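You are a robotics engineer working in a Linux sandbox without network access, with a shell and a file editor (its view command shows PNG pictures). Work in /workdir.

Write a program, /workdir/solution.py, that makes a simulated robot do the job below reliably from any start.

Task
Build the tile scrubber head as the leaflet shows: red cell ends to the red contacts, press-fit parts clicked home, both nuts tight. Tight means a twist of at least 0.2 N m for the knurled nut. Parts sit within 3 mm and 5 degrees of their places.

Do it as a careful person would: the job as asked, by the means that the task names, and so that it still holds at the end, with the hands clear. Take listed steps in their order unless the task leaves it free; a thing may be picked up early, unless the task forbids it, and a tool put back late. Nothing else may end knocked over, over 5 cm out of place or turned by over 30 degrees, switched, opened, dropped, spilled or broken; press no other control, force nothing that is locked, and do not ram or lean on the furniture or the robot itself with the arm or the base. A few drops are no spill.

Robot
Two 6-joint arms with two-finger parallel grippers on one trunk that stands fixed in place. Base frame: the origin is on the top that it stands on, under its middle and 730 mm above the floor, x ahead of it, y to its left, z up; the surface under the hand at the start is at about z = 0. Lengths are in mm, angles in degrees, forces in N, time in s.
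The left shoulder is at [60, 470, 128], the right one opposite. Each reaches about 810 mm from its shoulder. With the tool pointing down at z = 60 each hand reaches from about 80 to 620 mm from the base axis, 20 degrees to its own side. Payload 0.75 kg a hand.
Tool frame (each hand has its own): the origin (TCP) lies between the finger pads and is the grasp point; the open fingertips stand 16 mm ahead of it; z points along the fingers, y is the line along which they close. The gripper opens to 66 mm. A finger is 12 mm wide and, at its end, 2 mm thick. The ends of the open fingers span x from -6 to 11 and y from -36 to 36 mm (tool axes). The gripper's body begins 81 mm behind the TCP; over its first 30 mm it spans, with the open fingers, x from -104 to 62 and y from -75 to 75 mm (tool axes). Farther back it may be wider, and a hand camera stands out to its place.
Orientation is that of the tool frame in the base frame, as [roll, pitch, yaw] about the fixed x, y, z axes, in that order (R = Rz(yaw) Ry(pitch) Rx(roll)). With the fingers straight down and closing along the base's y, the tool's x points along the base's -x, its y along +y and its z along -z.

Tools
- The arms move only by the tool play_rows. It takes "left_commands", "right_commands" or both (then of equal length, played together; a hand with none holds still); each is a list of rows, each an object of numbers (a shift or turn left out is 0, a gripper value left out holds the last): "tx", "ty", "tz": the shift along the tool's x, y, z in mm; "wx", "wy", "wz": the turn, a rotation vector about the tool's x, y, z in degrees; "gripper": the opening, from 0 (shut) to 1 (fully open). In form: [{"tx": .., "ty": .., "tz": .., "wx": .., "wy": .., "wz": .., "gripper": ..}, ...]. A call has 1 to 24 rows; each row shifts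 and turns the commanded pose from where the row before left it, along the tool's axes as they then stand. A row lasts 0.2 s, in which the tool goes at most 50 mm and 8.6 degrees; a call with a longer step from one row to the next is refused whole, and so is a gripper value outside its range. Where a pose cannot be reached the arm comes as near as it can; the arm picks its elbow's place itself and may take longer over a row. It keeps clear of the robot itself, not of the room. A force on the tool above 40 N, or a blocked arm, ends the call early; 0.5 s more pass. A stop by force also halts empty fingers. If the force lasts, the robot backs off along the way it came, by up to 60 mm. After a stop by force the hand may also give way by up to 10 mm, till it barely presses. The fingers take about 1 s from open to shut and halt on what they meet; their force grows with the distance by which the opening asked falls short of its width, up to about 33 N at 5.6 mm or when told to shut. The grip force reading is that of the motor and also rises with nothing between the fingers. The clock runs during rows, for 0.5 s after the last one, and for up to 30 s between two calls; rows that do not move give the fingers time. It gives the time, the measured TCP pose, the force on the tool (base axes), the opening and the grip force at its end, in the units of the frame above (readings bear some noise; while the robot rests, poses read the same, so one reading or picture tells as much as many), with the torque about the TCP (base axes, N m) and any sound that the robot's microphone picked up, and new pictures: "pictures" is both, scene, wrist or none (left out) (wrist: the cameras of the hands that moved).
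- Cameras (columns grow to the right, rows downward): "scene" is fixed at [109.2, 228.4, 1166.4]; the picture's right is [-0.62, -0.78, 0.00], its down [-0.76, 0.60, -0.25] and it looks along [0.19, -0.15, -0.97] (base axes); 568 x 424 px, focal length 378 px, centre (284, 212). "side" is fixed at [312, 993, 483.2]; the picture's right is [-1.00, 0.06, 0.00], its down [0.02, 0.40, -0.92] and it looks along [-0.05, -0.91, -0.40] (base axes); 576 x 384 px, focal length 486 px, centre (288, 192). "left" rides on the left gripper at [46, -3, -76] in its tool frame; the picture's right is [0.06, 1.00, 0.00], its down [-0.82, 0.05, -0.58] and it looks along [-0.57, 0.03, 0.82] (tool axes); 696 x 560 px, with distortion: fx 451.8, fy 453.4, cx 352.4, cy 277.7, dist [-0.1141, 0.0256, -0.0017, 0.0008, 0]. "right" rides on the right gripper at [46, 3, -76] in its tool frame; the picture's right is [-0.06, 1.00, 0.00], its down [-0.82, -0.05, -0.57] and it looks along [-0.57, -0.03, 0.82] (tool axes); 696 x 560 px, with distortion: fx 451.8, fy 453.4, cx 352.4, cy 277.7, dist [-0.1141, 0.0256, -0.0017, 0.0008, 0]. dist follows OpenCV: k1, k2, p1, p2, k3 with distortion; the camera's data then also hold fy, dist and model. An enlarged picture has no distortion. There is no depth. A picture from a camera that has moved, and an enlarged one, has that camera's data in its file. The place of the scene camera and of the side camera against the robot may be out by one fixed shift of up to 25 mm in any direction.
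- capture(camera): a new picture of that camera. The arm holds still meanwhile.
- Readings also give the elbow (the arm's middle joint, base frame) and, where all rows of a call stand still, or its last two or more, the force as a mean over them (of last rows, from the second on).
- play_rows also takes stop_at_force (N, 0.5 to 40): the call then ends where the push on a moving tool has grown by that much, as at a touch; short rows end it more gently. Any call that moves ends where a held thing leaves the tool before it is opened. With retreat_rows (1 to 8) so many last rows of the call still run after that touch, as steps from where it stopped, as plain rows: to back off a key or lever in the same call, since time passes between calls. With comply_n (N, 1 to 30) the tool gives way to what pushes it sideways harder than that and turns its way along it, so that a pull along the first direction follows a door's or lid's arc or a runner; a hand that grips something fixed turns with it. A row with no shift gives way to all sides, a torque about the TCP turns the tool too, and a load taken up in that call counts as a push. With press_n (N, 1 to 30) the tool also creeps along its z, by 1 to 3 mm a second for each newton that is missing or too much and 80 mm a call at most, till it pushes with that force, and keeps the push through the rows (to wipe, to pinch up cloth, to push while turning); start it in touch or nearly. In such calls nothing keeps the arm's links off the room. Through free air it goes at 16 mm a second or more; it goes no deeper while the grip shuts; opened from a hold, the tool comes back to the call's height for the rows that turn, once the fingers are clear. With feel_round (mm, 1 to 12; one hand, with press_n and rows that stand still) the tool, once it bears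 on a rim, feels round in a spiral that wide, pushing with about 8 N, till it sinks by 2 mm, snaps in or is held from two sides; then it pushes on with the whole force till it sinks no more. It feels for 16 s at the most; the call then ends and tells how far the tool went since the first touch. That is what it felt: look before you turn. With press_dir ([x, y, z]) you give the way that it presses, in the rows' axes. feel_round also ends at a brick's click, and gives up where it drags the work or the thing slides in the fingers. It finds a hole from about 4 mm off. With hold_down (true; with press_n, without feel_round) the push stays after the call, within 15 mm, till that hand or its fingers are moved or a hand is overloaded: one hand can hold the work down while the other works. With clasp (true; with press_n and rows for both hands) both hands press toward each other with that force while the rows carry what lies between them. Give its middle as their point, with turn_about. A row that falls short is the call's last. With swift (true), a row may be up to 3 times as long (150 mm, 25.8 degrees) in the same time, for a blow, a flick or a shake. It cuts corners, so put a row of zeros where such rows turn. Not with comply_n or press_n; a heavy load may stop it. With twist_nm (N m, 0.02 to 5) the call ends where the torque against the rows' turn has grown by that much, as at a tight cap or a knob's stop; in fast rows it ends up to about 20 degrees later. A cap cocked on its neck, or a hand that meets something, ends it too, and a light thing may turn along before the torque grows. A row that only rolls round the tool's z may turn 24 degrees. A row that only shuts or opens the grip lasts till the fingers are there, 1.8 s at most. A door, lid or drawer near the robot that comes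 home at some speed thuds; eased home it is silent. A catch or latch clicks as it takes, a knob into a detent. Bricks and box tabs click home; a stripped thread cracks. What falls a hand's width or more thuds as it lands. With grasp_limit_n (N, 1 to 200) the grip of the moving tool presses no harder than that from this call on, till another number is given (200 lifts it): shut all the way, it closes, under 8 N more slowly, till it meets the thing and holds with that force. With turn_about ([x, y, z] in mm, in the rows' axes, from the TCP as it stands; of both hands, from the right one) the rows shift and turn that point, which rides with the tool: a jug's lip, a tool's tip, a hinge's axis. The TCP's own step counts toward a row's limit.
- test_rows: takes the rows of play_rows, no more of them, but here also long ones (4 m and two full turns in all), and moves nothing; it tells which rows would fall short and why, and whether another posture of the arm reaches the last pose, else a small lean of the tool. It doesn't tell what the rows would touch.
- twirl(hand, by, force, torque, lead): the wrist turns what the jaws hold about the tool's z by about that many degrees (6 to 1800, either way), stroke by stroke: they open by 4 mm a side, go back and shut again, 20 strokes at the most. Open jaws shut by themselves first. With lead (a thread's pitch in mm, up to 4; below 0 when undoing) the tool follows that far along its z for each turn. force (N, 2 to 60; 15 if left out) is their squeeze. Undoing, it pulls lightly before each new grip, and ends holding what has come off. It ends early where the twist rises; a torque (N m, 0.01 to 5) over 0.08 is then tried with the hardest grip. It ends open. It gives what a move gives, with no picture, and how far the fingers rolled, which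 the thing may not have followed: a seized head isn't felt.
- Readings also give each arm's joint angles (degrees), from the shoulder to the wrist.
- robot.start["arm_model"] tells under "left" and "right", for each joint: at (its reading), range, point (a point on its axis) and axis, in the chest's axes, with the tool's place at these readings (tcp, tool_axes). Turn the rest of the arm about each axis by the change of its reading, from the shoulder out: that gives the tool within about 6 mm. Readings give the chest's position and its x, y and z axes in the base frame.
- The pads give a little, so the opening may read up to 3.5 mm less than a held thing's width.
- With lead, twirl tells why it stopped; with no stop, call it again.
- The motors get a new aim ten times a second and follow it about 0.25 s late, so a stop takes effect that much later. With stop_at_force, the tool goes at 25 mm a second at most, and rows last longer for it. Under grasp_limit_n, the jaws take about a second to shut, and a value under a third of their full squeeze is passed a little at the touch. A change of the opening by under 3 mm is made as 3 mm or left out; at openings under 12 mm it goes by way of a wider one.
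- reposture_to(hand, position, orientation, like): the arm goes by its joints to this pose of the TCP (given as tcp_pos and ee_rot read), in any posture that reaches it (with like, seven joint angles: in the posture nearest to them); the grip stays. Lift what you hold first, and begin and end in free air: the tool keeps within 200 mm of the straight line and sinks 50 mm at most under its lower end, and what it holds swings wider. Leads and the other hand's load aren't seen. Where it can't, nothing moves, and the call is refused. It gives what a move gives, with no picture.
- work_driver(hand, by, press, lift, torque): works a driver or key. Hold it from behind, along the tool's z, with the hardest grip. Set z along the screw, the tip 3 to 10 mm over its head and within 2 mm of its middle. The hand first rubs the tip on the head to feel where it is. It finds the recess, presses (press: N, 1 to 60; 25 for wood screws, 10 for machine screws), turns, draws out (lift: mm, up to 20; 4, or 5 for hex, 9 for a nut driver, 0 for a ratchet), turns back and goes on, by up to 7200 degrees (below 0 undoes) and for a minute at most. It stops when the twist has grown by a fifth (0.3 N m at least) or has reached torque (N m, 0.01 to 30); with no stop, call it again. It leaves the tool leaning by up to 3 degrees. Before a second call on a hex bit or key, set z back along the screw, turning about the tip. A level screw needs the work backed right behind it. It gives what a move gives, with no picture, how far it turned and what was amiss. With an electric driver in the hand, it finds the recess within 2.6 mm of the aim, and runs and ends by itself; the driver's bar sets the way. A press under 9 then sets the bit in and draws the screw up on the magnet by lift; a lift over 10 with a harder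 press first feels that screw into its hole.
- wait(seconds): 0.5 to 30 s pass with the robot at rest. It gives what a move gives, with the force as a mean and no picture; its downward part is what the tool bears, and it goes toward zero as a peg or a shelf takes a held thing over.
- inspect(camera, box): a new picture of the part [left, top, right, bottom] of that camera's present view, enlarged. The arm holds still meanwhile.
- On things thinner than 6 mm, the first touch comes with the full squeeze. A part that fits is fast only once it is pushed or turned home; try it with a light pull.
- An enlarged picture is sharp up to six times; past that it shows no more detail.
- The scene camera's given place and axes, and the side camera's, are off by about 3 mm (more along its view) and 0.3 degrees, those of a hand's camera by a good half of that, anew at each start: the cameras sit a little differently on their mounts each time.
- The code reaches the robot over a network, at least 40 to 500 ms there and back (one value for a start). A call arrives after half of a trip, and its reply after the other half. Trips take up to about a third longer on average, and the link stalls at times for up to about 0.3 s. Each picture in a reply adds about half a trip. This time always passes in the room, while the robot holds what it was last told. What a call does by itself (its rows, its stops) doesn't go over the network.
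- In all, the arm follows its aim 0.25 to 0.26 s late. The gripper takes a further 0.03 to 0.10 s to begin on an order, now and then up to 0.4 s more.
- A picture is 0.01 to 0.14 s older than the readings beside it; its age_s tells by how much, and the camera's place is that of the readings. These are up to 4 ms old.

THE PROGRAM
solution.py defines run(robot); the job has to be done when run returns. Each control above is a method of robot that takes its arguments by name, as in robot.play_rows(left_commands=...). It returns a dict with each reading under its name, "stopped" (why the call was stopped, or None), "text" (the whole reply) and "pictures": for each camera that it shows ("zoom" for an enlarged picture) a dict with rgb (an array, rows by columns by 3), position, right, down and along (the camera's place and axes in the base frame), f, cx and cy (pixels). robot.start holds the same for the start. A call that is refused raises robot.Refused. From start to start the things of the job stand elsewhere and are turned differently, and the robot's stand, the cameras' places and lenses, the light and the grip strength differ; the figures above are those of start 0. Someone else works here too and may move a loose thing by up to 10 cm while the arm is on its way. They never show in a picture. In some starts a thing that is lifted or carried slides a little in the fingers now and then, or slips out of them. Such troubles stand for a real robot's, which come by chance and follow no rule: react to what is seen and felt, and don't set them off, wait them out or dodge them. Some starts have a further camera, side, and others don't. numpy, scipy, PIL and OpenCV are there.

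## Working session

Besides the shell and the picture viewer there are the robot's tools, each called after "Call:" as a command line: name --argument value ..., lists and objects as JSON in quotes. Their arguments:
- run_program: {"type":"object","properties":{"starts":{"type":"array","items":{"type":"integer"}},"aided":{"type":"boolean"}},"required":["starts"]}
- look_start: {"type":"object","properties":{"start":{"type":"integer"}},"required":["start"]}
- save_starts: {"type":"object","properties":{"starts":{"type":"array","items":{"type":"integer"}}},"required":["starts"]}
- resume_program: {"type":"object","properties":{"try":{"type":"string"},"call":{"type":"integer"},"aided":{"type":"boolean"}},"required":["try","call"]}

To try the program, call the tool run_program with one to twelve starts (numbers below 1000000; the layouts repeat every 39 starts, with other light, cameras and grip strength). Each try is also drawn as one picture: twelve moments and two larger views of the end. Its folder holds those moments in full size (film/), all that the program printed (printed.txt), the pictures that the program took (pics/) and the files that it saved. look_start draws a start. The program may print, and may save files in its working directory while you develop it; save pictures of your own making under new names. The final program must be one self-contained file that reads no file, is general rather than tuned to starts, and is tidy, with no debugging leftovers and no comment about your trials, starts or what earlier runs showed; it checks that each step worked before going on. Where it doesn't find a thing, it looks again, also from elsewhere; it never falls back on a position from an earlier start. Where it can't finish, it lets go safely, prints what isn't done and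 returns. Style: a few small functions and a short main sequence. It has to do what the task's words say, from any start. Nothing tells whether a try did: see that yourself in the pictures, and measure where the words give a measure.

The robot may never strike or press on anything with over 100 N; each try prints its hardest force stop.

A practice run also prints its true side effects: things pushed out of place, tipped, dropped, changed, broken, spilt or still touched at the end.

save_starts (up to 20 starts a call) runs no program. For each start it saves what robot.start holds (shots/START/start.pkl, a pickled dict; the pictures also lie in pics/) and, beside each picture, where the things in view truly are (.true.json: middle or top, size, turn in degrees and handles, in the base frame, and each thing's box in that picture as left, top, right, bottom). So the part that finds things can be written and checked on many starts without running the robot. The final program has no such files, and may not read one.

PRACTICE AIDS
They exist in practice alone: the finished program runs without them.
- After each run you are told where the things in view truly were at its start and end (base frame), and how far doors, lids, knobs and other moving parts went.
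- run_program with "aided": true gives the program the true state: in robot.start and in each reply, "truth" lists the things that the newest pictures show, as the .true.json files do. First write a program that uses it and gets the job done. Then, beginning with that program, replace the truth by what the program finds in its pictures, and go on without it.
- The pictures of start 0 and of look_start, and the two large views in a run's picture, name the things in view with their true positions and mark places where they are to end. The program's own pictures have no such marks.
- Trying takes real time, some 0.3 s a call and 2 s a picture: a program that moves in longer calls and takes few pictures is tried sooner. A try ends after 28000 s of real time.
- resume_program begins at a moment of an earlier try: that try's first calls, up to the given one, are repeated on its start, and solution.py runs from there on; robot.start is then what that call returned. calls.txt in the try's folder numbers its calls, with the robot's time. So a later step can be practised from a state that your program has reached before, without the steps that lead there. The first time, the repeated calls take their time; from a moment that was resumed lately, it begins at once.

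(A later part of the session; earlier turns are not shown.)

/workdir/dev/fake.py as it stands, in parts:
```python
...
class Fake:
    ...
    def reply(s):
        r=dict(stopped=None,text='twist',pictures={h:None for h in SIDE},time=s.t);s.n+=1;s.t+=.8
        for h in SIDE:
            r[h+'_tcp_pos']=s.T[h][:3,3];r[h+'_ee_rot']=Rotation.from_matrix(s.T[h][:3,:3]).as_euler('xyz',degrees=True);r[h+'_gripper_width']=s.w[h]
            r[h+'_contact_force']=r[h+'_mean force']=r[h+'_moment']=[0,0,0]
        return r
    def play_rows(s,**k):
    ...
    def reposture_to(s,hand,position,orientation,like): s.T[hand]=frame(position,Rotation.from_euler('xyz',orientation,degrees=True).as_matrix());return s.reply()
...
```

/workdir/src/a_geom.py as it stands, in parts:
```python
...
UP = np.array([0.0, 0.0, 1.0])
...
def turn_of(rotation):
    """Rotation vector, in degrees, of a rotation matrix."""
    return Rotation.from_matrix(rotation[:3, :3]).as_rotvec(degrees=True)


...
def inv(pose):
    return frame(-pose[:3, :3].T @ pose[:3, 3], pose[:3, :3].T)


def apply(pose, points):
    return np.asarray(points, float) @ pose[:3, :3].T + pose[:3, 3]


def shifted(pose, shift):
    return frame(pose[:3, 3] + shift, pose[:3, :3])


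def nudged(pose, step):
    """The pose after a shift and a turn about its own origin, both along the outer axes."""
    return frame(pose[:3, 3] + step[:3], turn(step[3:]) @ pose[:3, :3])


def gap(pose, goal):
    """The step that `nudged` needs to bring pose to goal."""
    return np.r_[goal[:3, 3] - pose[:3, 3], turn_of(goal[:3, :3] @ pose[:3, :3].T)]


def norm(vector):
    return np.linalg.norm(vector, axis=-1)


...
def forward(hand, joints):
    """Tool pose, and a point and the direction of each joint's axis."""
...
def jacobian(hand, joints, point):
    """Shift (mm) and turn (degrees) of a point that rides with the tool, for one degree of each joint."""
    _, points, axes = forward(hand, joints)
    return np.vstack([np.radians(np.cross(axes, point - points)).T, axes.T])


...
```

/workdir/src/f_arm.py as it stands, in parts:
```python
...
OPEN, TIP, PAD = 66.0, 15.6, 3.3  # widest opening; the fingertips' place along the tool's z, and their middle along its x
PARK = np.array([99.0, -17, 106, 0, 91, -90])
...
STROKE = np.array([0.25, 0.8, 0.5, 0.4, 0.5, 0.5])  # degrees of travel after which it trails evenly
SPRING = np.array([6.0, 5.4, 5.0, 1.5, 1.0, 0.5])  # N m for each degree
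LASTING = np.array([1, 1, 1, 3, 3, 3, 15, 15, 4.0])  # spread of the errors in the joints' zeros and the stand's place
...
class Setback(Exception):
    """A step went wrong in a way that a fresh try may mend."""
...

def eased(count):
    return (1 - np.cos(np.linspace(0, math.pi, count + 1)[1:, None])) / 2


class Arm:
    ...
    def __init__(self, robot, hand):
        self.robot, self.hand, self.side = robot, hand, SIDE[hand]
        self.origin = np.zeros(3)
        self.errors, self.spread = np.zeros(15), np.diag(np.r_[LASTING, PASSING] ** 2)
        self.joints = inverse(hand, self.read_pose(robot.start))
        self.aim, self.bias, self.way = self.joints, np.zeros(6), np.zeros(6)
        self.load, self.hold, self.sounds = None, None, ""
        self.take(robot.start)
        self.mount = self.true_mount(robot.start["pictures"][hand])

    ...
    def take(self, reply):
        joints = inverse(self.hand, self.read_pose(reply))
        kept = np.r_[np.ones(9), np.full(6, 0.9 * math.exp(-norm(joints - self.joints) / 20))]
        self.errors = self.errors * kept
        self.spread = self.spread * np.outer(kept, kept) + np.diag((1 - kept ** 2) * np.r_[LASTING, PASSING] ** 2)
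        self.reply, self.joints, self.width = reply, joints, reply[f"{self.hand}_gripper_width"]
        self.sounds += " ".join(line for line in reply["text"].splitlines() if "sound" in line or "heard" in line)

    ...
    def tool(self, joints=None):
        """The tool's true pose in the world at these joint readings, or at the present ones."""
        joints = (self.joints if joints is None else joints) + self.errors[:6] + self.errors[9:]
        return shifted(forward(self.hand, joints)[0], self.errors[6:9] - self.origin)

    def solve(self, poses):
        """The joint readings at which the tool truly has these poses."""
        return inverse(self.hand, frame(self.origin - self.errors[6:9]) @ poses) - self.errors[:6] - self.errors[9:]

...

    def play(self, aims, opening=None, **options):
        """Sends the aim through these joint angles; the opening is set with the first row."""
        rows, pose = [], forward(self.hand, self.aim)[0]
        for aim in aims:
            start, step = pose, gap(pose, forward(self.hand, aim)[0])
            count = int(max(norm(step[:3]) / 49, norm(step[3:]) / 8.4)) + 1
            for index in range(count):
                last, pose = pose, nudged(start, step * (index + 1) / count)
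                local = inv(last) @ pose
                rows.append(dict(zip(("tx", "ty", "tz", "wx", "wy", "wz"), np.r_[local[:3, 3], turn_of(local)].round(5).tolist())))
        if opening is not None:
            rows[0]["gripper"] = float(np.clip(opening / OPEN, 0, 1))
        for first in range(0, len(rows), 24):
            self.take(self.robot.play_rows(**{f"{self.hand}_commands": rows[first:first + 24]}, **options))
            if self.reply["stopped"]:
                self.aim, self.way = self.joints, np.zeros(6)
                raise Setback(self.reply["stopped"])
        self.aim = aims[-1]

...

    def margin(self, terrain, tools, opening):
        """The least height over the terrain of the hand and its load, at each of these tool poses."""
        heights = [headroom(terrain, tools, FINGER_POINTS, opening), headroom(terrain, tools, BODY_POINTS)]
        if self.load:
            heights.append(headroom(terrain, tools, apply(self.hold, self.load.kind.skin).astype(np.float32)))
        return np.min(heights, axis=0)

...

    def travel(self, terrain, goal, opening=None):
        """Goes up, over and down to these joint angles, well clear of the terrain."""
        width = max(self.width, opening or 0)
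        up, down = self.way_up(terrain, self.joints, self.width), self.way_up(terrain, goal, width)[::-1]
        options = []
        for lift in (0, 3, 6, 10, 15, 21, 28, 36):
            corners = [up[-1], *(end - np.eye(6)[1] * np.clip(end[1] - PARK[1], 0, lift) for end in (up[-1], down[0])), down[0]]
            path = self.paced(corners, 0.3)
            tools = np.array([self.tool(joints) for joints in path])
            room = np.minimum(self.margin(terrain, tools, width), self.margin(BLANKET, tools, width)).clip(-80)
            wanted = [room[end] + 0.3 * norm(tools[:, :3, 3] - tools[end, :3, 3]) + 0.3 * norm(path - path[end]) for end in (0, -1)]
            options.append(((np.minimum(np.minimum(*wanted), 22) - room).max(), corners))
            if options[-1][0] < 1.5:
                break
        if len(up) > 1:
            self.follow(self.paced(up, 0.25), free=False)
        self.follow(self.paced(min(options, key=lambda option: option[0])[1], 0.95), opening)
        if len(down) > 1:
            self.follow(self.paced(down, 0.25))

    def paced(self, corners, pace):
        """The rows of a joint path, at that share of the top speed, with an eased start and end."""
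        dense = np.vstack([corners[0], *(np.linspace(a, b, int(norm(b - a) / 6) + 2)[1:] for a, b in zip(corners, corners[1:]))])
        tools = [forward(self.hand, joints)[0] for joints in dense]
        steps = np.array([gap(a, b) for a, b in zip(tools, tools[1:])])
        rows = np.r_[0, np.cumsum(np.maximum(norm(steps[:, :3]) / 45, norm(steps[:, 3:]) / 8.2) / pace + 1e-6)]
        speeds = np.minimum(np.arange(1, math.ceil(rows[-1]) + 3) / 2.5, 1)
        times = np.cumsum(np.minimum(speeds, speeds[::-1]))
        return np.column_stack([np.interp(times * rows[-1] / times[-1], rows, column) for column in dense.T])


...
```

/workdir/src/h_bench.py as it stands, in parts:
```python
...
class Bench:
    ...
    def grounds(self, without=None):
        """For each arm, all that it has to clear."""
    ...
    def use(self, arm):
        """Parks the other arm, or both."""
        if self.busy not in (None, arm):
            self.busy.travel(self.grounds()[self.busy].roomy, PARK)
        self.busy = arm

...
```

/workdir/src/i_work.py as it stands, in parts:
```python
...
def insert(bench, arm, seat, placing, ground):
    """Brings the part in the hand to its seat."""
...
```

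```bash
cd /workdir && cp -r src tmp/src_011 && python3 - <<'E'
s=open('src/f_arm.py').read()
a=s.index('PLAY = ');b=s.index('SPRING = ')
s=s[:a]+'''LAGS = np.array([[-0.2, -2.5, -0.75, -0.2, -0.27, -0.22], [0.2, -0.25, 0.05, 0.2, 0.27, 0.22]])  # aim less joint, falling and rising
TRUST = np.array([0.25, 0.5, 0.15, 0.25, 0.25, 0.25])  # share of a joint's miss that is put down to its lag
STROKE = np.array([0.25, 0.7, 1.0, 0.5, 0.5, 0.5])  # degrees of travel after which it trails evenly
'''+s[b:]
s=s.replace('''self.aim, self.bias, self.way = self.joints, np.zeros(6), np.zeros(6)''','''self.aim, self.lags = self.joints, LAGS.copy()''')
s=s.replace('''self.sounds += " ".join(line for line in reply["text"].splitlines() if "sound" in line or "heard" in line)''','''self.sounds += str(reply.get("heard") or "")''')
a=s.index('    def play(self');b=s.index('    def margin(self')
s=s[:a]+'''    def play(self, aims, opening=None, at=0, look=False, **options):
        """Sends the aim through these joint angles, setting the opening at one of them; with look, it ends in a picture."""
        rows, pose = [], forward(self.hand, self.aim)[0]
        for number, aim in enumerate([*aims, *aims[-1:] * look]):
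            start, step = pose, gap(pose, forward(self.hand, aim)[0])
            count = int(max(norm(step[:3]) / 49, norm(step[3:]) / 8.4)) + 1
            for index in range(count):
                last, pose = pose, nudged(start, step * (index + 1) / count)
                local = inv(last) @ pose
                rows.append(dict(zip(("tx", "ty", "tz", "wx", "wy", "wz"), np.r_[local[:3, 3], turn_of(local)].round(5).tolist())))
            if opening is not None and number == at:
                rows[-count]["gripper"] = float(np.clip(opening / OPEN, 0, 1))
        for first in range(0, len(rows), 24):
            self.send(rows[first:first + 24], look and first + 24 >= len(rows), **options)
            if self.reply["stopped"]:
                self.aim = self.joints
                raise Setback(self.reply["stopped"])
        self.aim = aims[-1]

    def send(self, rows, look, **options):
        self.take(self.robot.play_rows(**{f"{self.hand}_commands": rows}, pictures="wrist" if look else "none", **options))

    def reposture(self, joints):
        """Goes to these joint angles through free air, and so sets the aim afresh."""
        pose = forward(self.hand, joints)[0]
        self.take(self.robot.reposture_to(hand=self.hand, position=pose[:3, 3].tolist(), like=np.insert(joints, 2, 0).tolist(),
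                                          orientation=Rotation.from_matrix(pose[:3, :3]).as_euler("xyz", degrees=True).tolist()))
        self.aim = joints

    def lag(self, joints, way):
        """How far the aim has to lead joints that turn these ways (1, -1, or 0 at rest) against friction and weight."""
        return (self.lags[0] * (1 - way) + self.lags[1] * (1 + way)) / 2 * burden(joints)

    def lead(self, path, lead, push=0.0):
        """The aims that draw the joints along a path, from the lead that they have, with a downward push (N); and the last ways."""
        aims, last, way = [], self.joints, np.zeros(6)
        bearing = -math.degrees(1e-3) * self.levers(apply(self.tool(), (0, 0, TIP)))[2, :6] / SPRING
        for joints in path:
            way = np.where(np.abs(joints - last) > 0.01, np.sign(joints - last), way)
            wanted = self.lag(joints, way) + push * bearing
            if np.abs(wanted - lead).max() > 0.9:
                aims.append(last + lead + 0.8 * (wanted - lead))
            aims.append(joints + wanted)
            last, lead = joints, wanted
        return aims, way

    def follow(self, path, opening=None, push=0.0, free=True, look=False):
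        """Leads the joints along a path; in free air, where they end tells of their lags."""
        aims, way = self.lead(path, self.aim - self.joints, push)
        self.play(aims, opening, look=look)
        if free:
            self.lags += np.array([way < 0, way > 0]) * TRUST * np.clip(path[-1] - self.joints, -1, 1) / burden(self.joints)

    def line(self, goal, stride):
        """The joint path of a straight move of the tool, with at most stride millimetres a row."""
        start = self.tool()
        step = gap(start, goal)
        shares = eased(max(2, math.ceil(1.5 * max(norm(step[:3]) / stride, norm(step[3:]) / 7))))
        return self.solve(np.array([nudged(start, step * share) for share in shares]))

    def settle(self, goal, point=(0, 0, TIP), lean=1.3, look=False):
        """Brings a point of the tool down on its place in a nearby pose. The elbow moves in jerks: it stays if the tool may lean so far."""
        end, weights = self.solve(goal), np.array([20, 20, 20, 1, 1, 1])[:, None]
        levers = jacobian(self.hand, end + self.errors[:6], apply(goal, point) + self.origin - self.errors[6:9])
        others = np.linalg.lstsq(np.delete(weights * levers, 2, axis=1), -(weights * levers)[:, 2], rcond=None)[0]
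        sparing = np.insert(others, 2, 1) * (self.joints - end)[2]
        if norm(levers[3:] @ sparing) < lean:
            end = end + sparing
        change = end - self.joints
        stroke = np.sign(change) * STROKE * (np.abs(change) > 0.12 * STROKE)
        stroke[1] = STROKE[1]
        end = np.where(stroke == 0, self.joints, end)
        way_there = np.linspace(self.joints, end - stroke, math.ceil(np.abs(change).max() / 2) + 1)[1:]
        self.follow([*way_there, end - 0.6 * stroke, end - 0.2 * stroke, end], look=look)

    def dip(self, depth):
        """The turn of the shoulder alone that lowers the tool by this much."""
        return np.eye(6)[1] * -depth / self.levers(self.tool()[:3, 3])[2, 1]

    def let_go(self, opening, rise):
        """Takes all push off the joints, opens the fingers that far, lifts the hand and looks."""
        rest = self.lag(self.joints, 0)
        lift, _ = self.lead(self.line(shifted(self.tool(), rise * UP), 10), rest)
        self.load = None if opening is not None else self.load
        self.play([(self.aim + self.joints + rest) / 2, self.joints + rest, self.joints + rest, *lift], opening, at=2, look=True)

    def set_fingers(self, opening):
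        self.play([self.aim], opening)

    def roll(self, angle, pace, opening, **options):
        """Sets the fingers, then rolls the tool about its z at that many degrees a row; True if a twist ended it early."""
        count = min(23, math.ceil(abs(angle) / pace))
        self.send([{"gripper": opening / OPEN}] + [{"wz": angle / count}] * count, False, **options)
        self.aim = np.r_[self.aim[:5], self.joints[5] if self.reply["stopped"] else self.aim[5] + self.side * angle]
        return bool(self.reply["stopped"])

    def picture(self):
        """The hand's picture from the last move, or else a new one."""
        if self.hand not in (self.reply.get("pictures") or {}):
            self.send([{"tz": 0.0}], True)
        return self.reply["pictures"][self.hand]

'''+s[b:]
s=s.replace('''    def travel(self, terrain, goal, opening=None):''','''    def travel(self, terrain, goal, opening=None, look=True):''')
a=s.index('        if len(up) > 1:');b=s.index('    def paced(')
s=s[:a]+'''        over = min(options, key=lambda option: option[0])[1]
        rise, fall = (list(self.paced(leg, 0.3)) if len(leg) > 1 else [] for leg in (up, down))
        if rise and opening is not None:
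            self.follow(rise, free=False)
        self.follow([*rise * (opening is None), *self.paced(over, 0.97), *fall, goal], opening, look=look)

'''+s[b:]
s=s.replace('''def eased(count):''','''def burden(joints):
    """How the arm's reach scales each joint's lag."""
    reach = math.sin(math.radians(joints[1] + 11)) + math.sin(math.radians(joints[1] + joints[2]))
    return np.array([1, 0.25 + 0.42 * reach, 1, 1, 1, 1])


def eased(count):''')
open('src/f_arm.py','w').write(s)
s=open('src/h_bench.py').read()
s=s.replace("self.busy.travel(self.grounds()[self.busy].roomy, PARK)","self.busy.travel(self.grounds()[self.busy].roomy, PARK, look=False)")
open('src/h_bench.py','w').write(s)
E
grep -n "way\b\|\.bias\|PLAY\|relax" src/*.py | cut -c1-160
```

```text
src/c_view.py:30:    """One picture with its camera's pose, the board's tone in that camera, and what stands in the way."""
src/f_arm.py:16:    """A step went wrong in a way that a fresh try may mend."""
src/f_arm.py:172:    def lag(self, joints, way):
src/f_arm.py:174:        return (self.lags[0] * (1 - way) + self.lags[1] * (1 + way)) / 2 * burden(joints)
src/f_arm.py:178:        aims, last, way = [], self.joints, np.zeros(6)
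src/f_arm.py:181:            way = np.where(np.abs(joints - last) > 0.01, np.sign(joints - last), way)
src/f_arm.py:182:            wanted = self.lag(joints, way) + push * bearing
src/f_arm.py:187:        return aims, way
src/f_arm.py:191:        aims, way = self.lead(path, self.aim - self.joints, push)
src/f_arm.py:194:            self.lags += np.array([way < 0, way > 0]) * TRUST * np.clip(path[-1] - self.joints, -1, 1) / burden(self.joints)
src/g_plan.py:65:    """The cheapest way for a part to its seat: straight there, or by setting it down and taking it anew."""
src/g_plan.py:119:            raise Setback("there is no way to set the part down as it is held")
src/i_work.py:38:    raise Setback("the part is not seen the same way twice")
src/i_work.py:72:    arm.relax()
src/i_work.py:166:        arm.aim = arm.joints + arm.bias
src/i_work.py:198:    raise Setback("the part could not be turned the right way up")
src/z_main.py:7:        arm.relax()
```

```bash
cd /workdir && ls src dev && wc -l src/* dev/* && cat src/f_arm.py
```

```text
dev:
base0.py
base1.py
build.py
colours.py
ev.py
exp1.py
exp2.py
exp3.py
fake.py
fitlib.py
hooks.py
housing.py
lib.py
parts.py
tsurvey.py

src:
a_geom.py
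b_shape.py
c_view.py
d_parts.py
e_find.py
f_arm.py
g_plan.py
h_bench.py
i_work.py
z_main.py
   121 src/a_geom.py
   140 src/b_shape.py
   212 src/c_view.py
   152 src/d_parts.py
   164 src/e_find.py
   290 src/f_arm.py
   120 src/g_plan.py
   270 src/h_bench.py
   198 src/i_work.py
    41 src/z_main.py
    33 dev/base0.py
    57 dev/base1.py
    12 dev/build.py
    38 dev/colours.py
    36 dev/ev.py
    55 dev/exp1.py
    56 dev/exp2.py
    37 dev/exp3.py
    57 dev/fake.py
    37 dev/fitlib.py
    80 dev/hooks.py
    38 dev/housing.py
    16 dev/lib.py
    87 dev/parts.py
    21 dev/tsurvey.py
  2368 total
# ---------------------------------------------------------------- the arms

OPEN, TIP, PAD = 66.0, 15.6, 3.3  # widest opening; the fingertips' place along the tool's z, and their middle along its x
PARK = np.array([99.0, -17, 106, 0, 91, -90])
LOWEST, HIGHEST = np.array([[-60, -45, 25, -100, 25, -155], [140, 66, 150, 100, 122, 155]])
LAGS = np.array([[-0.2, -2.5, -0.75, -0.2, -0.27, -0.22], [0.2, -0.25, 0.05, 0.2, 0.27, 0.22]])  # aim less joint, falling and rising
TRUST = np.array([0.25, 0.5, 0.15, 0.25, 0.25, 0.25])  # share of a joint's miss that is put down to its lag
STROKE = np.array([0.25, 0.7, 1.0, 0.5, 0.5, 0.5])  # degrees of travel after which it trails evenly
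SPRING = np.array([6.0, 5.4, 5.0, 1.5, 1.0, 0.5])  # N m for each degree
LASTING = np.array([1, 1, 1, 3, 3, 3, 15, 15, 4.0])  # spread of the errors in the joints' zeros and the stand's place
PASSING = np.array([0.1, 0.15, 0.15, 0.25, 0.25, 0.25])  # spread of the joint errors that change with the posture
FINGER_SECTIONS = np.array([(TIP, -1.7, 8.5, 1.2), (-42, -13, 21, 21), (-45, -20, 27, 23), (-52, -24, 29, 24), (-76, -20, 20, 24)])


class Setback(Exception):
    """A step went wrong in a way that a fresh try may mend."""


def finger_shape(side):
    shape, sections = Shape(), [box((x0, x1), (0, side * thick), [z]) for z, x0, x1, thick in FINGER_SECTIONS]
    return shape.solid(sections[0] + sections[1]).solid(sum(sections[1:], []))


def fingertips(width):
    """The outline of both fingertips as the hand's camera sees it."""
    shape = Shape(1.0).solid(box((0, 1), (0, 1), (-101, -100)))
    for side in (-1, 1):
        near, far = (8.54, side * width / 2, TIP), (-1.66, side * width / 2, TIP)
        shape.line(near, far, weight=2).line(far, (-7.7, far[1], -20)).line(near, (16.33, near[1] + side * 13.2, -20))
    return shape


def lattice(spacing, *spans):
    """Points on the surface of a box."""
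    points = np.array(box(*(np.linspace(low, high, math.ceil((high - low) / spacing) + 1) for low, high in spans)))
    return points[(np.isclose(points, points.min(axis=0)) | np.isclose(points, points.max(axis=0))).any(axis=1)]


def finger_points():
    """Points round both shut fingers."""
    rims = []
    for z in (TIP, 12, 8, 4, 0, -5, -10, -16, -22, -28, -35, -45, -52, -64):
        x0, x1, thick = (np.interp(-z, -FINGER_SECTIONS[:, 0], column) for column in FINGER_SECTIONS.T[1:])
        rim = lattice(5 if z > -25 else 9, (x0, x1), (0.01, thick))
        rims += [np.c_[rim * (1, side), np.full(len(rim), z)] for side in (-1, 1)]
    return np.vstack(rims).astype(np.float32)


FINGERS, FINGER_POINTS = [finger_shape(-1), finger_shape(1)], finger_points()
BODY_POINTS = np.vstack([lattice(14, (-33, 33), (-76, 76), (-102, -74)), lattice(14, (38, 62), (-22, 22), (-96, -73)),
                         lattice(21, (-120, -60), (-37, 37), (-138, -93)),
                         *(circle(38, z, (0, 0), 10) for z in range(-240, -110, 25))]).astype(np.float32)


def headroom(terrain, tools, points, opening=0.0):
    """The least height over the terrain of points that ride with the tool; the opening spreads them along its y."""
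    tools = tools.astype(np.float32)
    spread = np.sign(points[:, 1]) * np.asarray(opening, np.float32)[..., None] / 2
    return terrain.clearance(points @ tools[..., :3, :3].swapaxes(-1, -2) + tools[..., None, :3, 3]
                             + spread[..., None] * tools[..., None, :3, 1])


def burden(joints):
    """How the arm's reach scales each joint's lag."""
    reach = math.sin(math.radians(joints[1] + 11)) + math.sin(math.radians(joints[1] + joints[2]))
    return np.array([1, 0.25 + 0.42 * reach, 1, 1, 1, 1])


def eased(count):
    return (1 - np.cos(np.linspace(0, math.pi, count + 1)[1:, None])) / 2


class Arm:
    """One arm: where its tool truly is, as pictures have shown, and how to aim its soft joints."""

    def __init__(self, robot, hand):
        self.robot, self.hand, self.side = robot, hand, SIDE[hand]
        self.origin = np.zeros(3)
        self.errors, self.spread = np.zeros(15), np.diag(np.r_[LASTING, PASSING] ** 2)
        self.joints = inverse(hand, self.read_pose(robot.start))
        self.aim, self.lags = self.joints, LAGS.copy()
        self.load, self.hold, self.sounds = None, None, ""
        self.take(robot.start)
        self.mount = self.true_mount(robot.start["pictures"][hand])

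    def read_pose(self, reply):
        return frame(reply[f"{self.hand}_tcp_pos"], Rotation.from_euler("xyz", reply[f"{self.hand}_ee_rot"], degrees=True).as_matrix())

    def take(self, reply):
        joints = inverse(self.hand, self.read_pose(reply))
        kept = np.r_[np.ones(9), np.full(6, 0.9 * math.exp(-norm(joints - self.joints) / 20))]
        self.errors = self.errors * kept
        self.spread = self.spread * np.outer(kept, kept) + np.diag((1 - kept ** 2) * np.r_[LASTING, PASSING] ** 2)
        self.reply, self.joints, self.width = reply, joints, reply[f"{self.hand}_gripper_width"]
        self.sounds += str(reply.get("heard") or "")

    def true_mount(self, picture):
        """The camera's pose in the tool's frame, set right by the fingertips in its picture."""
        view, tips = View(picture, inv(self.read_pose(self.reply)) @ camera_pose(picture)), fingertips(self.width)
        starts = [frame(view.pose[:3, :3] @ [*shift / view.scale_at(UP * TIP), depth])
                  for _, shift in best_shifts(view, tips, np.eye(4), 30, 2, 4) for depth in (-3, 0, 3)]
        fit = max((refine(view, tips, start, np.eye(4), firmness(1.7, 0.15), (8, 6, 4, 3, 2)) for start in starts), key=lambda f: f.score)
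        return inv(fit.pose) @ view.pose if fit.score > 0.5 else view.pose

    # -- where the tool is

    def tool(self, joints=None):
        """The tool's true pose in the world at these joint readings, or at the present ones."""
        joints = (self.joints if joints is None else joints) + self.errors[:6] + self.errors[9:]
        return shifted(forward(self.hand, joints)[0], self.errors[6:9] - self.origin)

    def solve(self, poses):
        """The joint readings at which the tool truly has these poses."""
        return inverse(self.hand, frame(self.origin - self.errors[6:9]) @ poses) - self.errors[:6] - self.errors[9:]

    def levers(self, point):
        """How each of the errors moves a point that rides with the tool."""
        joints = jacobian(self.hand, self.joints + self.errors[:6], point + self.origin - self.errors[6:9])
        return np.hstack([joints, np.eye(6, 3), joints])

    def doubt(self, pose):
        """Covariance of where a thing that truly has this pose appears to the hand's camera."""
        levers = self.levers(pose[:3, 3])
        return levers @ self.spread @ levers.T

    def learn(self, fit, pose, spread):
        """Takes in a fit of a thing whose pose is known to within spread; gives the thing's likeliest pose."""
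        levers, total = self.levers(pose[:3, 3]), self.doubt(pose) + spread
        pose = nudged(pose, spread @ np.linalg.solve(total, gap(pose, fit.pose)))
        gain, seen = self.spread @ levers.T @ np.linalg.inv(self.doubt(pose)), inv(self.tool()) @ fit.pose
        for _ in range(3):
            self.errors = self.errors + gain @ gap(self.tool() @ seen, pose)
        shrink = np.linalg.solve(fit.information @ total + np.eye(6), fit.information)
        self.spread = self.spread - self.spread @ levers.T @ shrink @ levers @ self.spread
        return pose

    def fingers(self):
        """The fingers, as screens for a view."""
        return [(shape, self.tool() @ frame((0, side * self.width / 2, 0)), 1.2) for shape, side in zip(FINGERS, (-1, 1))]

    # -- moving

    def play(self, aims, opening=None, at=0, look=False, **options):
        """Sends the aim through these joint angles, setting the opening at one of them; with look, it ends in a picture."""
        rows, pose = [], forward(self.hand, self.aim)[0]
        for number, aim in enumerate([*aims, *aims[-1:] * look]):
            start, step = pose, gap(pose, forward(self.hand, aim)[0])
            count = int(max(norm(step[:3]) / 49, norm(step[3:]) / 8.4)) + 1
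            for index in range(count):
                last, pose = pose, nudged(start, step * (index + 1) / count)
                local = inv(last) @ pose
                rows.append(dict(zip(("tx", "ty", "tz", "wx", "wy", "wz"), np.r_[local[:3, 3], turn_of(local)].round(5).tolist())))
            if opening is not None and number == at:
                rows[-count]["gripper"] = float(np.clip(opening / OPEN, 0, 1))
        for first in range(0, len(rows), 24):
            self.send(rows[first:first + 24], look and first + 24 >= len(rows), **options)
            if self.reply["stopped"]:
                self.aim = self.joints
                raise Setback(self.reply["stopped"])
        self.aim = aims[-1]

    def send(self, rows, look, **options):
        self.take(self.robot.play_rows(**{f"{self.hand}_commands": rows}, pictures="wrist" if look else "none", **options))

    def reposture(self, joints):
        """Goes to these joint angles through free air, and so sets the aim afresh."""
        pose = forward(self.hand, joints)[0]
        self.take(self.robot.reposture_to(hand=self.hand, position=pose[:3, 3].tolist(), like=np.insert(joints, 2, 0).tolist(),
                                          orientation=Rotation.from_matrix(pose[:3, :3]).as_euler("xyz", degrees=True).tolist()))
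        self.aim = joints

    def lag(self, joints, way):
        """How far the aim has to lead joints that turn these ways (1, -1, or 0 at rest) against friction and weight."""
        return (self.lags[0] * (1 - way) + self.lags[1] * (1 + way)) / 2 * burden(joints)

    def lead(self, path, lead, push=0.0):
        """The aims that draw the joints along a path, from the lead that they have, with a downward push (N); and the last ways."""
        aims, last, way = [], self.joints, np.zeros(6)
        bearing = -math.degrees(1e-3) * self.levers(apply(self.tool(), (0, 0, TIP)))[2, :6] / SPRING
        for joints in path:
            way = np.where(np.abs(joints - last) > 0.01, np.sign(joints - last), way)
            wanted = self.lag(joints, way) + push * bearing
            if np.abs(wanted - lead).max() > 0.9:
                aims.append(last + lead + 0.8 * (wanted - lead))
            aims.append(joints + wanted)
            last, lead = joints, wanted
        return aims, way

    def follow(self, path, opening=None, push=0.0, free=True, look=False):
        """Leads the joints along a path; in free air, where they end tells of their lags."""
        aims, way = self.lead(path, self.aim - self.joints, push)
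        self.play(aims, opening, look=look)
        if free:
            self.lags += np.array([way < 0, way > 0]) * TRUST * np.clip(path[-1] - self.joints, -1, 1) / burden(self.joints)

    def line(self, goal, stride):
        """The joint path of a straight move of the tool, with at most stride millimetres a row."""
        start = self.tool()
        step = gap(start, goal)
        shares = eased(max(2, math.ceil(1.5 * max(norm(step[:3]) / stride, norm(step[3:]) / 7))))
        return self.solve(np.array([nudged(start, step * share) for share in shares]))

    def settle(self, goal, point=(0, 0, TIP), lean=1.3, look=False):
        """Brings a point of the tool down on its place in a nearby pose. The elbow moves in jerks: it stays if the tool may lean so far."""
        end, weights = self.solve(goal), np.array([20, 20, 20, 1, 1, 1])[:, None]
        levers = jacobian(self.hand, end + self.errors[:6], apply(goal, point) + self.origin - self.errors[6:9])
        others = np.linalg.lstsq(np.delete(weights * levers, 2, axis=1), -(weights * levers)[:, 2], rcond=None)[0]
        sparing = np.insert(others, 2, 1) * (self.joints - end)[2]
        if norm(levers[3:] @ sparing) < lean:
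            end = end + sparing
        change = end - self.joints
        stroke = np.sign(change) * STROKE * (np.abs(change) > 0.12 * STROKE)
        stroke[1] = STROKE[1]
        end = np.where(stroke == 0, self.joints, end)
        way_there = np.linspace(self.joints, end - stroke, math.ceil(np.abs(change).max() / 2) + 1)[1:]
        self.follow([*way_there, end - 0.6 * stroke, end - 0.2 * stroke, end], look=look)

    def dip(self, depth):
        """The turn of the shoulder alone that lowers the tool by this much."""
        return np.eye(6)[1] * -depth / self.levers(self.tool()[:3, 3])[2, 1]

    def let_go(self, opening, rise):
        """Takes all push off the joints, opens the fingers that far, lifts the hand and looks."""
        rest = self.lag(self.joints, 0)
        lift, _ = self.lead(self.line(shifted(self.tool(), rise * UP), 10), rest)
        self.load = None if opening is not None else self.load
        self.play([(self.aim + self.joints + rest) / 2, self.joints + rest, self.joints + rest, *lift], opening, at=2, look=True)

    def set_fingers(self, opening):
        self.play([self.aim], opening)

    def roll(self, angle, pace, opening, **options):
        """Sets the fingers, then rolls the tool about its z at that many degrees a row; True if a twist ended it early."""
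        count = min(23, math.ceil(abs(angle) / pace))
        self.send([{"gripper": opening / OPEN}] + [{"wz": angle / count}] * count, False, **options)
        self.aim = np.r_[self.aim[:5], self.joints[5] if self.reply["stopped"] else self.aim[5] + self.side * angle]
        return bool(self.reply["stopped"])

    def picture(self):
        """The hand's picture from the last move, or else a new one."""
        if self.hand not in (self.reply.get("pictures") or {}):
            self.send([{"tz": 0.0}], True)
        return self.reply["pictures"][self.hand]

    def margin(self, terrain, tools, opening):
        """The least height over the terrain of the hand and its load, at each of these tool poses."""
        heights = [headroom(terrain, tools, FINGER_POINTS, opening), headroom(terrain, tools, BODY_POINTS)]
        if self.load:
            heights.append(headroom(terrain, tools, apply(self.hold, self.load.kind.skin).astype(np.float32)))
        return np.min(heights, axis=0)

    def way_up(self, terrain, joints, opening):
        """Joint path from a pose straight up till the hand and its load are in the clear."""
        tool = self.tool(joints)
        rise = float(np.clip(6 - self.margin(terrain, tool, opening), 0, 120))
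        return [joints, *(self.solve(shifted(tool, UP * height)) for height in np.linspace(0, rise, math.ceil(rise / 8) + 1)[1:])]

    def travel(self, terrain, goal, opening=None, look=True):
        """Goes up, over and down to these joint angles, well clear of the terrain."""
        width = max(self.width, opening or 0)
        up, down = self.way_up(terrain, self.joints, self.width), self.way_up(terrain, goal, width)[::-1]
        options = []
        for lift in (0, 3, 6, 10, 15, 21, 28, 36):
            corners = [up[-1], *(end - np.eye(6)[1] * np.clip(end[1] - PARK[1], 0, lift) for end in (up[-1], down[0])), down[0]]
            path = self.paced(corners, 0.3)
            tools = np.array([self.tool(joints) for joints in path])
            room = np.minimum(self.margin(terrain, tools, width), self.margin(BLANKET, tools, width)).clip(-80)
            wanted = [room[end] + 0.3 * norm(tools[:, :3, 3] - tools[end, :3, 3]) + 0.3 * norm(path - path[end]) for end in (0, -1)]
            options.append(((np.minimum(np.minimum(*wanted), 22) - room).max(), corners))
            if options[-1][0] < 1.5:
                break
        over = min(options, key=lambda option: option[0])[1]
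        rise, fall = (list(self.paced(leg, 0.3)) if len(leg) > 1 else [] for leg in (up, down))
        if rise and opening is not None:
            self.follow(rise, free=False)
        self.follow([*rise * (opening is None), *self.paced(over, 0.97), *fall, goal], opening, look=look)

    def paced(self, corners, pace):
        """The rows of a joint path, at that share of the top speed, with an eased start and end."""
        dense = np.vstack([corners[0], *(np.linspace(a, b, int(norm(b - a) / 6) + 2)[1:] for a, b in zip(corners, corners[1:]))])
        tools = [forward(self.hand, joints)[0] for joints in dense]
        steps = np.array([gap(a, b) for a, b in zip(tools, tools[1:])])
        rows = np.r_[0, np.cumsum(np.maximum(norm(steps[:, :3]) / 45, norm(steps[:, 3:]) / 8.2) / pace + 1e-6)]
        speeds = np.minimum(np.arange(1, math.ceil(rows[-1]) + 3) / 2.5, 1)
        times = np.cumsum(np.minimum(speeds, speeds[::-1]))
        return np.column_stack([np.interp(times * rows[-1] / times[-1], rows, column) for column in dense.T])


BLANKET = Terrain([])
BLANKET.heights[:] = 40.0
```

```bash
cd /workdir && cat src/i_work.py src/z_main.py
```

```text
# ---------------------------------------------------------------- handling the parts

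def matched(kind, pose, like):
    """The same placing of a part, spun about its axis till it is most like another pose."""
    local = pose[:3, :3].T @ like[:3, :3]
    spin = math.degrees(math.atan2(local[1, 0] - local[0, 1], local[0, 0] + local[1, 1]))
    return pose @ frame(rotation=rz(180 * round(spin / 180) if kind.boxy else spin))


def turned_spread(rotation, shift, angle):
    """Information matrix for standard deviations that are given along turned axes."""
    axes = np.kron(np.eye(2), rotation[:3, :3])
    return axes @ firmness(shift, angle) @ axes.T


def standing_off(arm, tool, ground):
    """A pose from which the hand's camera overlooks the place of a grip."""
    tools = np.array([shifted(tool, up * UP - back * tool[:3, 2]) for up, back in ((25, 45), (50, 15), (10, 45), (42, 0), (30, 0))])
    costs = posture_costs(arm, tools).clip(0, 50) + np.arange(len(tools)) + 60 * (headroom(ground.roomy, tools, BODY_POINTS) < 6)
    return tools[costs.argmin()]


def approach(bench, part, route):
    """Brings a hand over a loose part and measures it; gives the arm, the grip's pose and its width."""
    cost, arm, tool, width = route.pick(part.pose)
    for _ in range(4):
        if not np.isfinite(cost):
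            raise Setback("no hand can take the part where it lies")
        bench.use(arm)
        ground = bench.grounds()[arm]
        arm.travel(ground.roomy, arm.solve(standing_off(arm, tool, ground)), OPEN)
        if not bench.sight(arm, part, thorough=True):
            bench.phantoms = [*bench.phantoms[-1:], part]
            raise Setback("the part is not where it was seen")
        last, (cost, arm, tool, width) = (arm, tool), route.pick(part.pose, (arm, tool))
        if arm is last[0] and norm(gap(last[1], tool)) < 45 and np.isfinite(cost):
            return arm, tool, width
    raise Setback("the part is not seen the same way twice")


def pick(bench, part, route):
    """Takes a loose part; gives the arm that holds it."""
    arm, tool, width = approach(bench, part, route)
    opening, before = min(width + 22, OPEN), part.pose
    rise = np.clip(apply(before, part.kind.corners)[:, 2].max() + 3 - apply(tool, (PAD, 0, TIP))[2], 9, 24)
    arm.travel(route.grounds[arm].roomy, arm.solve(shifted(tool, rise * UP)), opening)
    if not bench.sight(arm, part, thorough=False):
        raise Setback("the part is not where it was seen")
    tool = matched(part.kind, part.pose, before) @ inv(before) @ tool
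    room = [headroom(route.grounds[arm].roomy, tool, FINGER_POINTS, width + more) for more in (10, 22)]
    if room[1] < min(room[0] - 1, 2):
        arm.set_fingers(width + 10)
    if norm(gap(arm.tool(), tool)[:2]) > 2.5:
        arm.settle(shifted(tool, rise * UP), 2.0, tries=2)
    arm.follow(arm.line(tool, 8))
    if norm(gap(arm.tool(), tool)[:3] * (1, 1, 1.3)) > 2.0:
        arm.settle(tool, 1.3, tries=3)
    arm.set_fingers(0)
    if not width - 4.5 < arm.width < width + 2.5:
        let_go(bench, arm, width)
        raise Setback("the fingers missed the part")
    hold = inv(arm.tool()) @ part.pose
    arm.load, arm.hold = part, shifted(hold, (0, (inv(tool) @ part.pose)[1, 3] - hold[1, 3], 0))
    bench.loose.remove(part)
    arm.follow(arm.line(shifted(arm.tool(), 22 * UP), 8), free=False)
    check_hold(arm, bench.hand_view(arm), 1.5)
    return arm


def let_go(bench, arm, width):
    """Opens the fingers a little, and lifts them off."""
    arm.relax()
    arm.set_fingers(width + 7)
    arm.load = None


def check_hold(arm, view, doubt, screens=()):
    """Measures how the part sits in the fingers; doubt is about how far (mm) it may have slid."""
    kind, tool = arm.load.kind, arm.tool()
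    view.screens = arm.fingers() + list(screens)
    pose, stiffness = tool @ arm.hold, turned_spread(tool, (doubt, 0.4 * doubt, doubt), (doubt, 3 * doubt, 1.5 * doubt))
    fit = polish(view, kind, pose, stiffness)
    if fit.score < 0.5:
        pivot = tool @ frame((PAD, 0, TIP - 6))
        swung = np.array([pivot @ frame(rotation=ry(angle)) @ inv(pivot) @ pose for angle in range(-48, 49, 6)])
        wider = search(view, kind, view.likeness(kind.colours), swung, 8.0, turned_spread(tool, (3, 1, 3), (2, 6, 4)), 5)
        fit = max(fit, wider, key=lambda fit: fit.evidence)
    if fit.score > 0.3:
        arm.hold = inv(tool) @ matched(kind, fit.pose, pose)
    return fit


def set_down(bench, arm, placing, ground):
    """Stands the part on the table."""
    part, width = arm.load, arm.width
    arm.travel(ground.roomy, arm.solve(shifted(placing, 12 * UP) @ inv(arm.hold)))
    check_hold(arm, bench.hand_view(arm), 0.7)
    tool = placing @ inv(arm.hold)
    arm.settle(shifted(tool, 7 * UP), 3.0, tries=2)
    arm.follow(arm.line(shifted(tool, -3 * UP), 3), free=False)
    part.pose = placing
    let_go(bench, arm, width + 5)
    bench.loose.append(part)


def measure(bench, arm, doubt=0.7):
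    """The pose of the part in the hand against the assembly, from a fresh picture."""
    view = bench.hand_view(arm)
    bench.register(arm, view)
    check_hold(arm, view, doubt, [(bench.assembly(), np.eye(4), -0.3)])
    return arm.tool() @ arm.hold


def line_up(bench, arm, seat, placing, ground):
    """Holds the part just over the mouth of its seat."""
    mouth = shifted(placing, seat.depth * UP)
    foot = seat.kind.middle * (seat.kind is CELL)
    arm.travel(ground.roomy, arm.solve(shifted(mouth, 12 * UP) @ inv(arm.hold)))
    for attempt in range(5):
        pose = measure(bench, arm)
        hover = arm.tool(arm.solve(mouth @ inv(arm.hold)) - arm.dip(4))
        miss = gap(pose @ frame(foot), hover @ arm.hold @ frame(foot))
        if attempt and norm(miss[:2]) < 0.6 + 0.15 * attempt and abs(miss[2]) < 2.5 and norm(miss[3:]) < 1.5 + 0.2 * attempt:
            break
        arm.settle(hover, 0.55, apply(arm.hold, foot))
    return pose


def seated_pose(bench, arm, seat, pose):
    """The fit of a part that the hand has left at its seat."""
    view = bench.hand_view(arm)
    bench.register(arm, view)
    view.screens.append((bench.assembly(), np.eye(4), -0.3))
    return polish(view, seat.kind, pose, firmness((0.3, 0.3, 2), (2, 2, 5)))


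def insert(bench, arm, seat, placing, ground):
    """Brings the part in the hand to its seat."""
    part, width = arm.load, arm.width
    height = line_up(bench, arm, seat, placing, ground)[2, 3] - placing[2, 3]
    arm.follow([arm.joints + arm.dip(depth) for depth in np.linspace(0, height - seat.depth + 7, 7)[1:]], free=False)
    height = measure(bench, arm)[2, 3] - placing[2, 3]
    for _ in range(3):
        step = min(height + 2, 14)
        arm.follow(arm.line(shifted(arm.tool(), -step * UP), 3), free=False)
        height, last = measure(bench, arm)[2, 3] - placing[2, 3], height
        if last - height < 0.7 * step:
            break
    for push in (8, 16, 24)[:3 if seat.push else 1]:
        arm.follow([arm.joints + arm.dip(depth) for depth in (0.5, 1.0, 1.5)], push=push, free=False)
        pose = measure(bench, arm)
    let_go(bench, arm, width)
    arm.follow(arm.line(shifted(arm.tool(), 25 * UP), 8))
    part.pose = seated_pose(bench, arm, seat, pose).pose
    bench.fitted.append(part)


def screw_down(bench, arm, seat, placing, ground):
    """Runs the nut in the hand down its stud and tightens it."""
    part, width = arm.load, arm.width
    height = line_up(bench, arm, seat, placing, ground)[2, 3] - placing[2, 3]
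    arm.follow([arm.joints + arm.dip(depth) for depth in np.linspace(0, height - seat.depth + 7, 7)[1:]], free=False)
    pose = measure(bench, arm)
    for _ in range(8):
        arm.take(bench.robot.twirl(hand=arm.hand, by=360, force=15, torque=0.3, lead=1.0))
        arm.aim = arm.joints + arm.bias
        bench.hand_view(arm)
        if "twist" in arm.reply["text"]:
            break
    arm.load = None
    arm.follow(arm.line(shifted(arm.tool(), 25 * UP), 8))
    part.pose = seated_pose(bench, arm, seat, placing).pose
    arm.follow(arm.line(shifted(arm.tool(), 40 * UP), 20))
    arm.reposture(arm.joints)
    bench.fitted.append(part)


def free_spot(bench):
    """A place on the table, before the board, with the most room round it."""
    spots = np.array(box([-212], range(-120, 121, 30), [TABLE]))
    crowd = [sum(norm(part.middle - spot) < part.kind.radius + 90 for part in bench.loose) + abs(abs(spot[1]) - 60) / 1e3 for spot in spots]
    return spots[np.argmin(crowd)]


def fit_part(bench, seat):
    """Brings a part of the seat's kind to that seat."""
    arm = next((arm for arm in bench.arms if arm.load), None)
    if not arm:
        bench.find(seat.kind)
    part = arm.load if arm else min((part for part in bench.loose if part.kind is seat.kind), key=lambda part: norm(part.middle - seat.pose[:3, 3]))
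    route = Route(seat, bench.grounds(part), free_spot(bench))
    for _ in range(5):
        arm = arm if arm and arm.load else pick(bench, part, route)
        placing, final = route.place(arm)
        if final:
            return (screw_down if seat.kind is NUT else insert)(bench, arm, seat, placing, route.grounds[arm])
        set_down(bench, arm, placing, route.grounds[arm])
    raise Setback("the part could not be turned the right way up")
# ---------------------------------------------------------------- the job

def recover(bench):
    """After a setback, lifts the busy hand clear and, unless it still holds its part, looks the bench over anew."""
    arm = bench.busy
    if arm:
        arm.relax()
        if arm.load and arm.width < 2.5:
            arm.load = None
        if not arm.load:
            arm.set_fingers(min(arm.width + 6, OPEN))
        arm.follow(arm.line(shifted(arm.tool(), 30 * UP), 8), free=False)
    if not (arm and arm.load):
        bench.survey()


def persist(bench, step, *details, tries=4):
    """Does a step, and after a setback tries it again."""
    for attempt in range(tries):
        try:
            if attempt:
                recover(bench)
            return step(*details)
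        except Setback as setback:
            trouble = setback
    raise trouble


def run(robot):
    bench = Bench(robot)
    try:
        for arm in bench.arms:
            arm.reposture(PARK)
        persist(bench, bench.survey)
        for arm in bench.arms:
            persist(bench, bench.calibrate, arm)
        for seat in bench.seats:
            persist(bench, fit_part, bench, seat)
    except Setback as setback:
        print(f"Stopped: {setback}. Not fitted:", ", ".join(seat.kind.name for seat in bench.seats[len(bench.fitted):]) or "all parts")
    bench.use(None)
```

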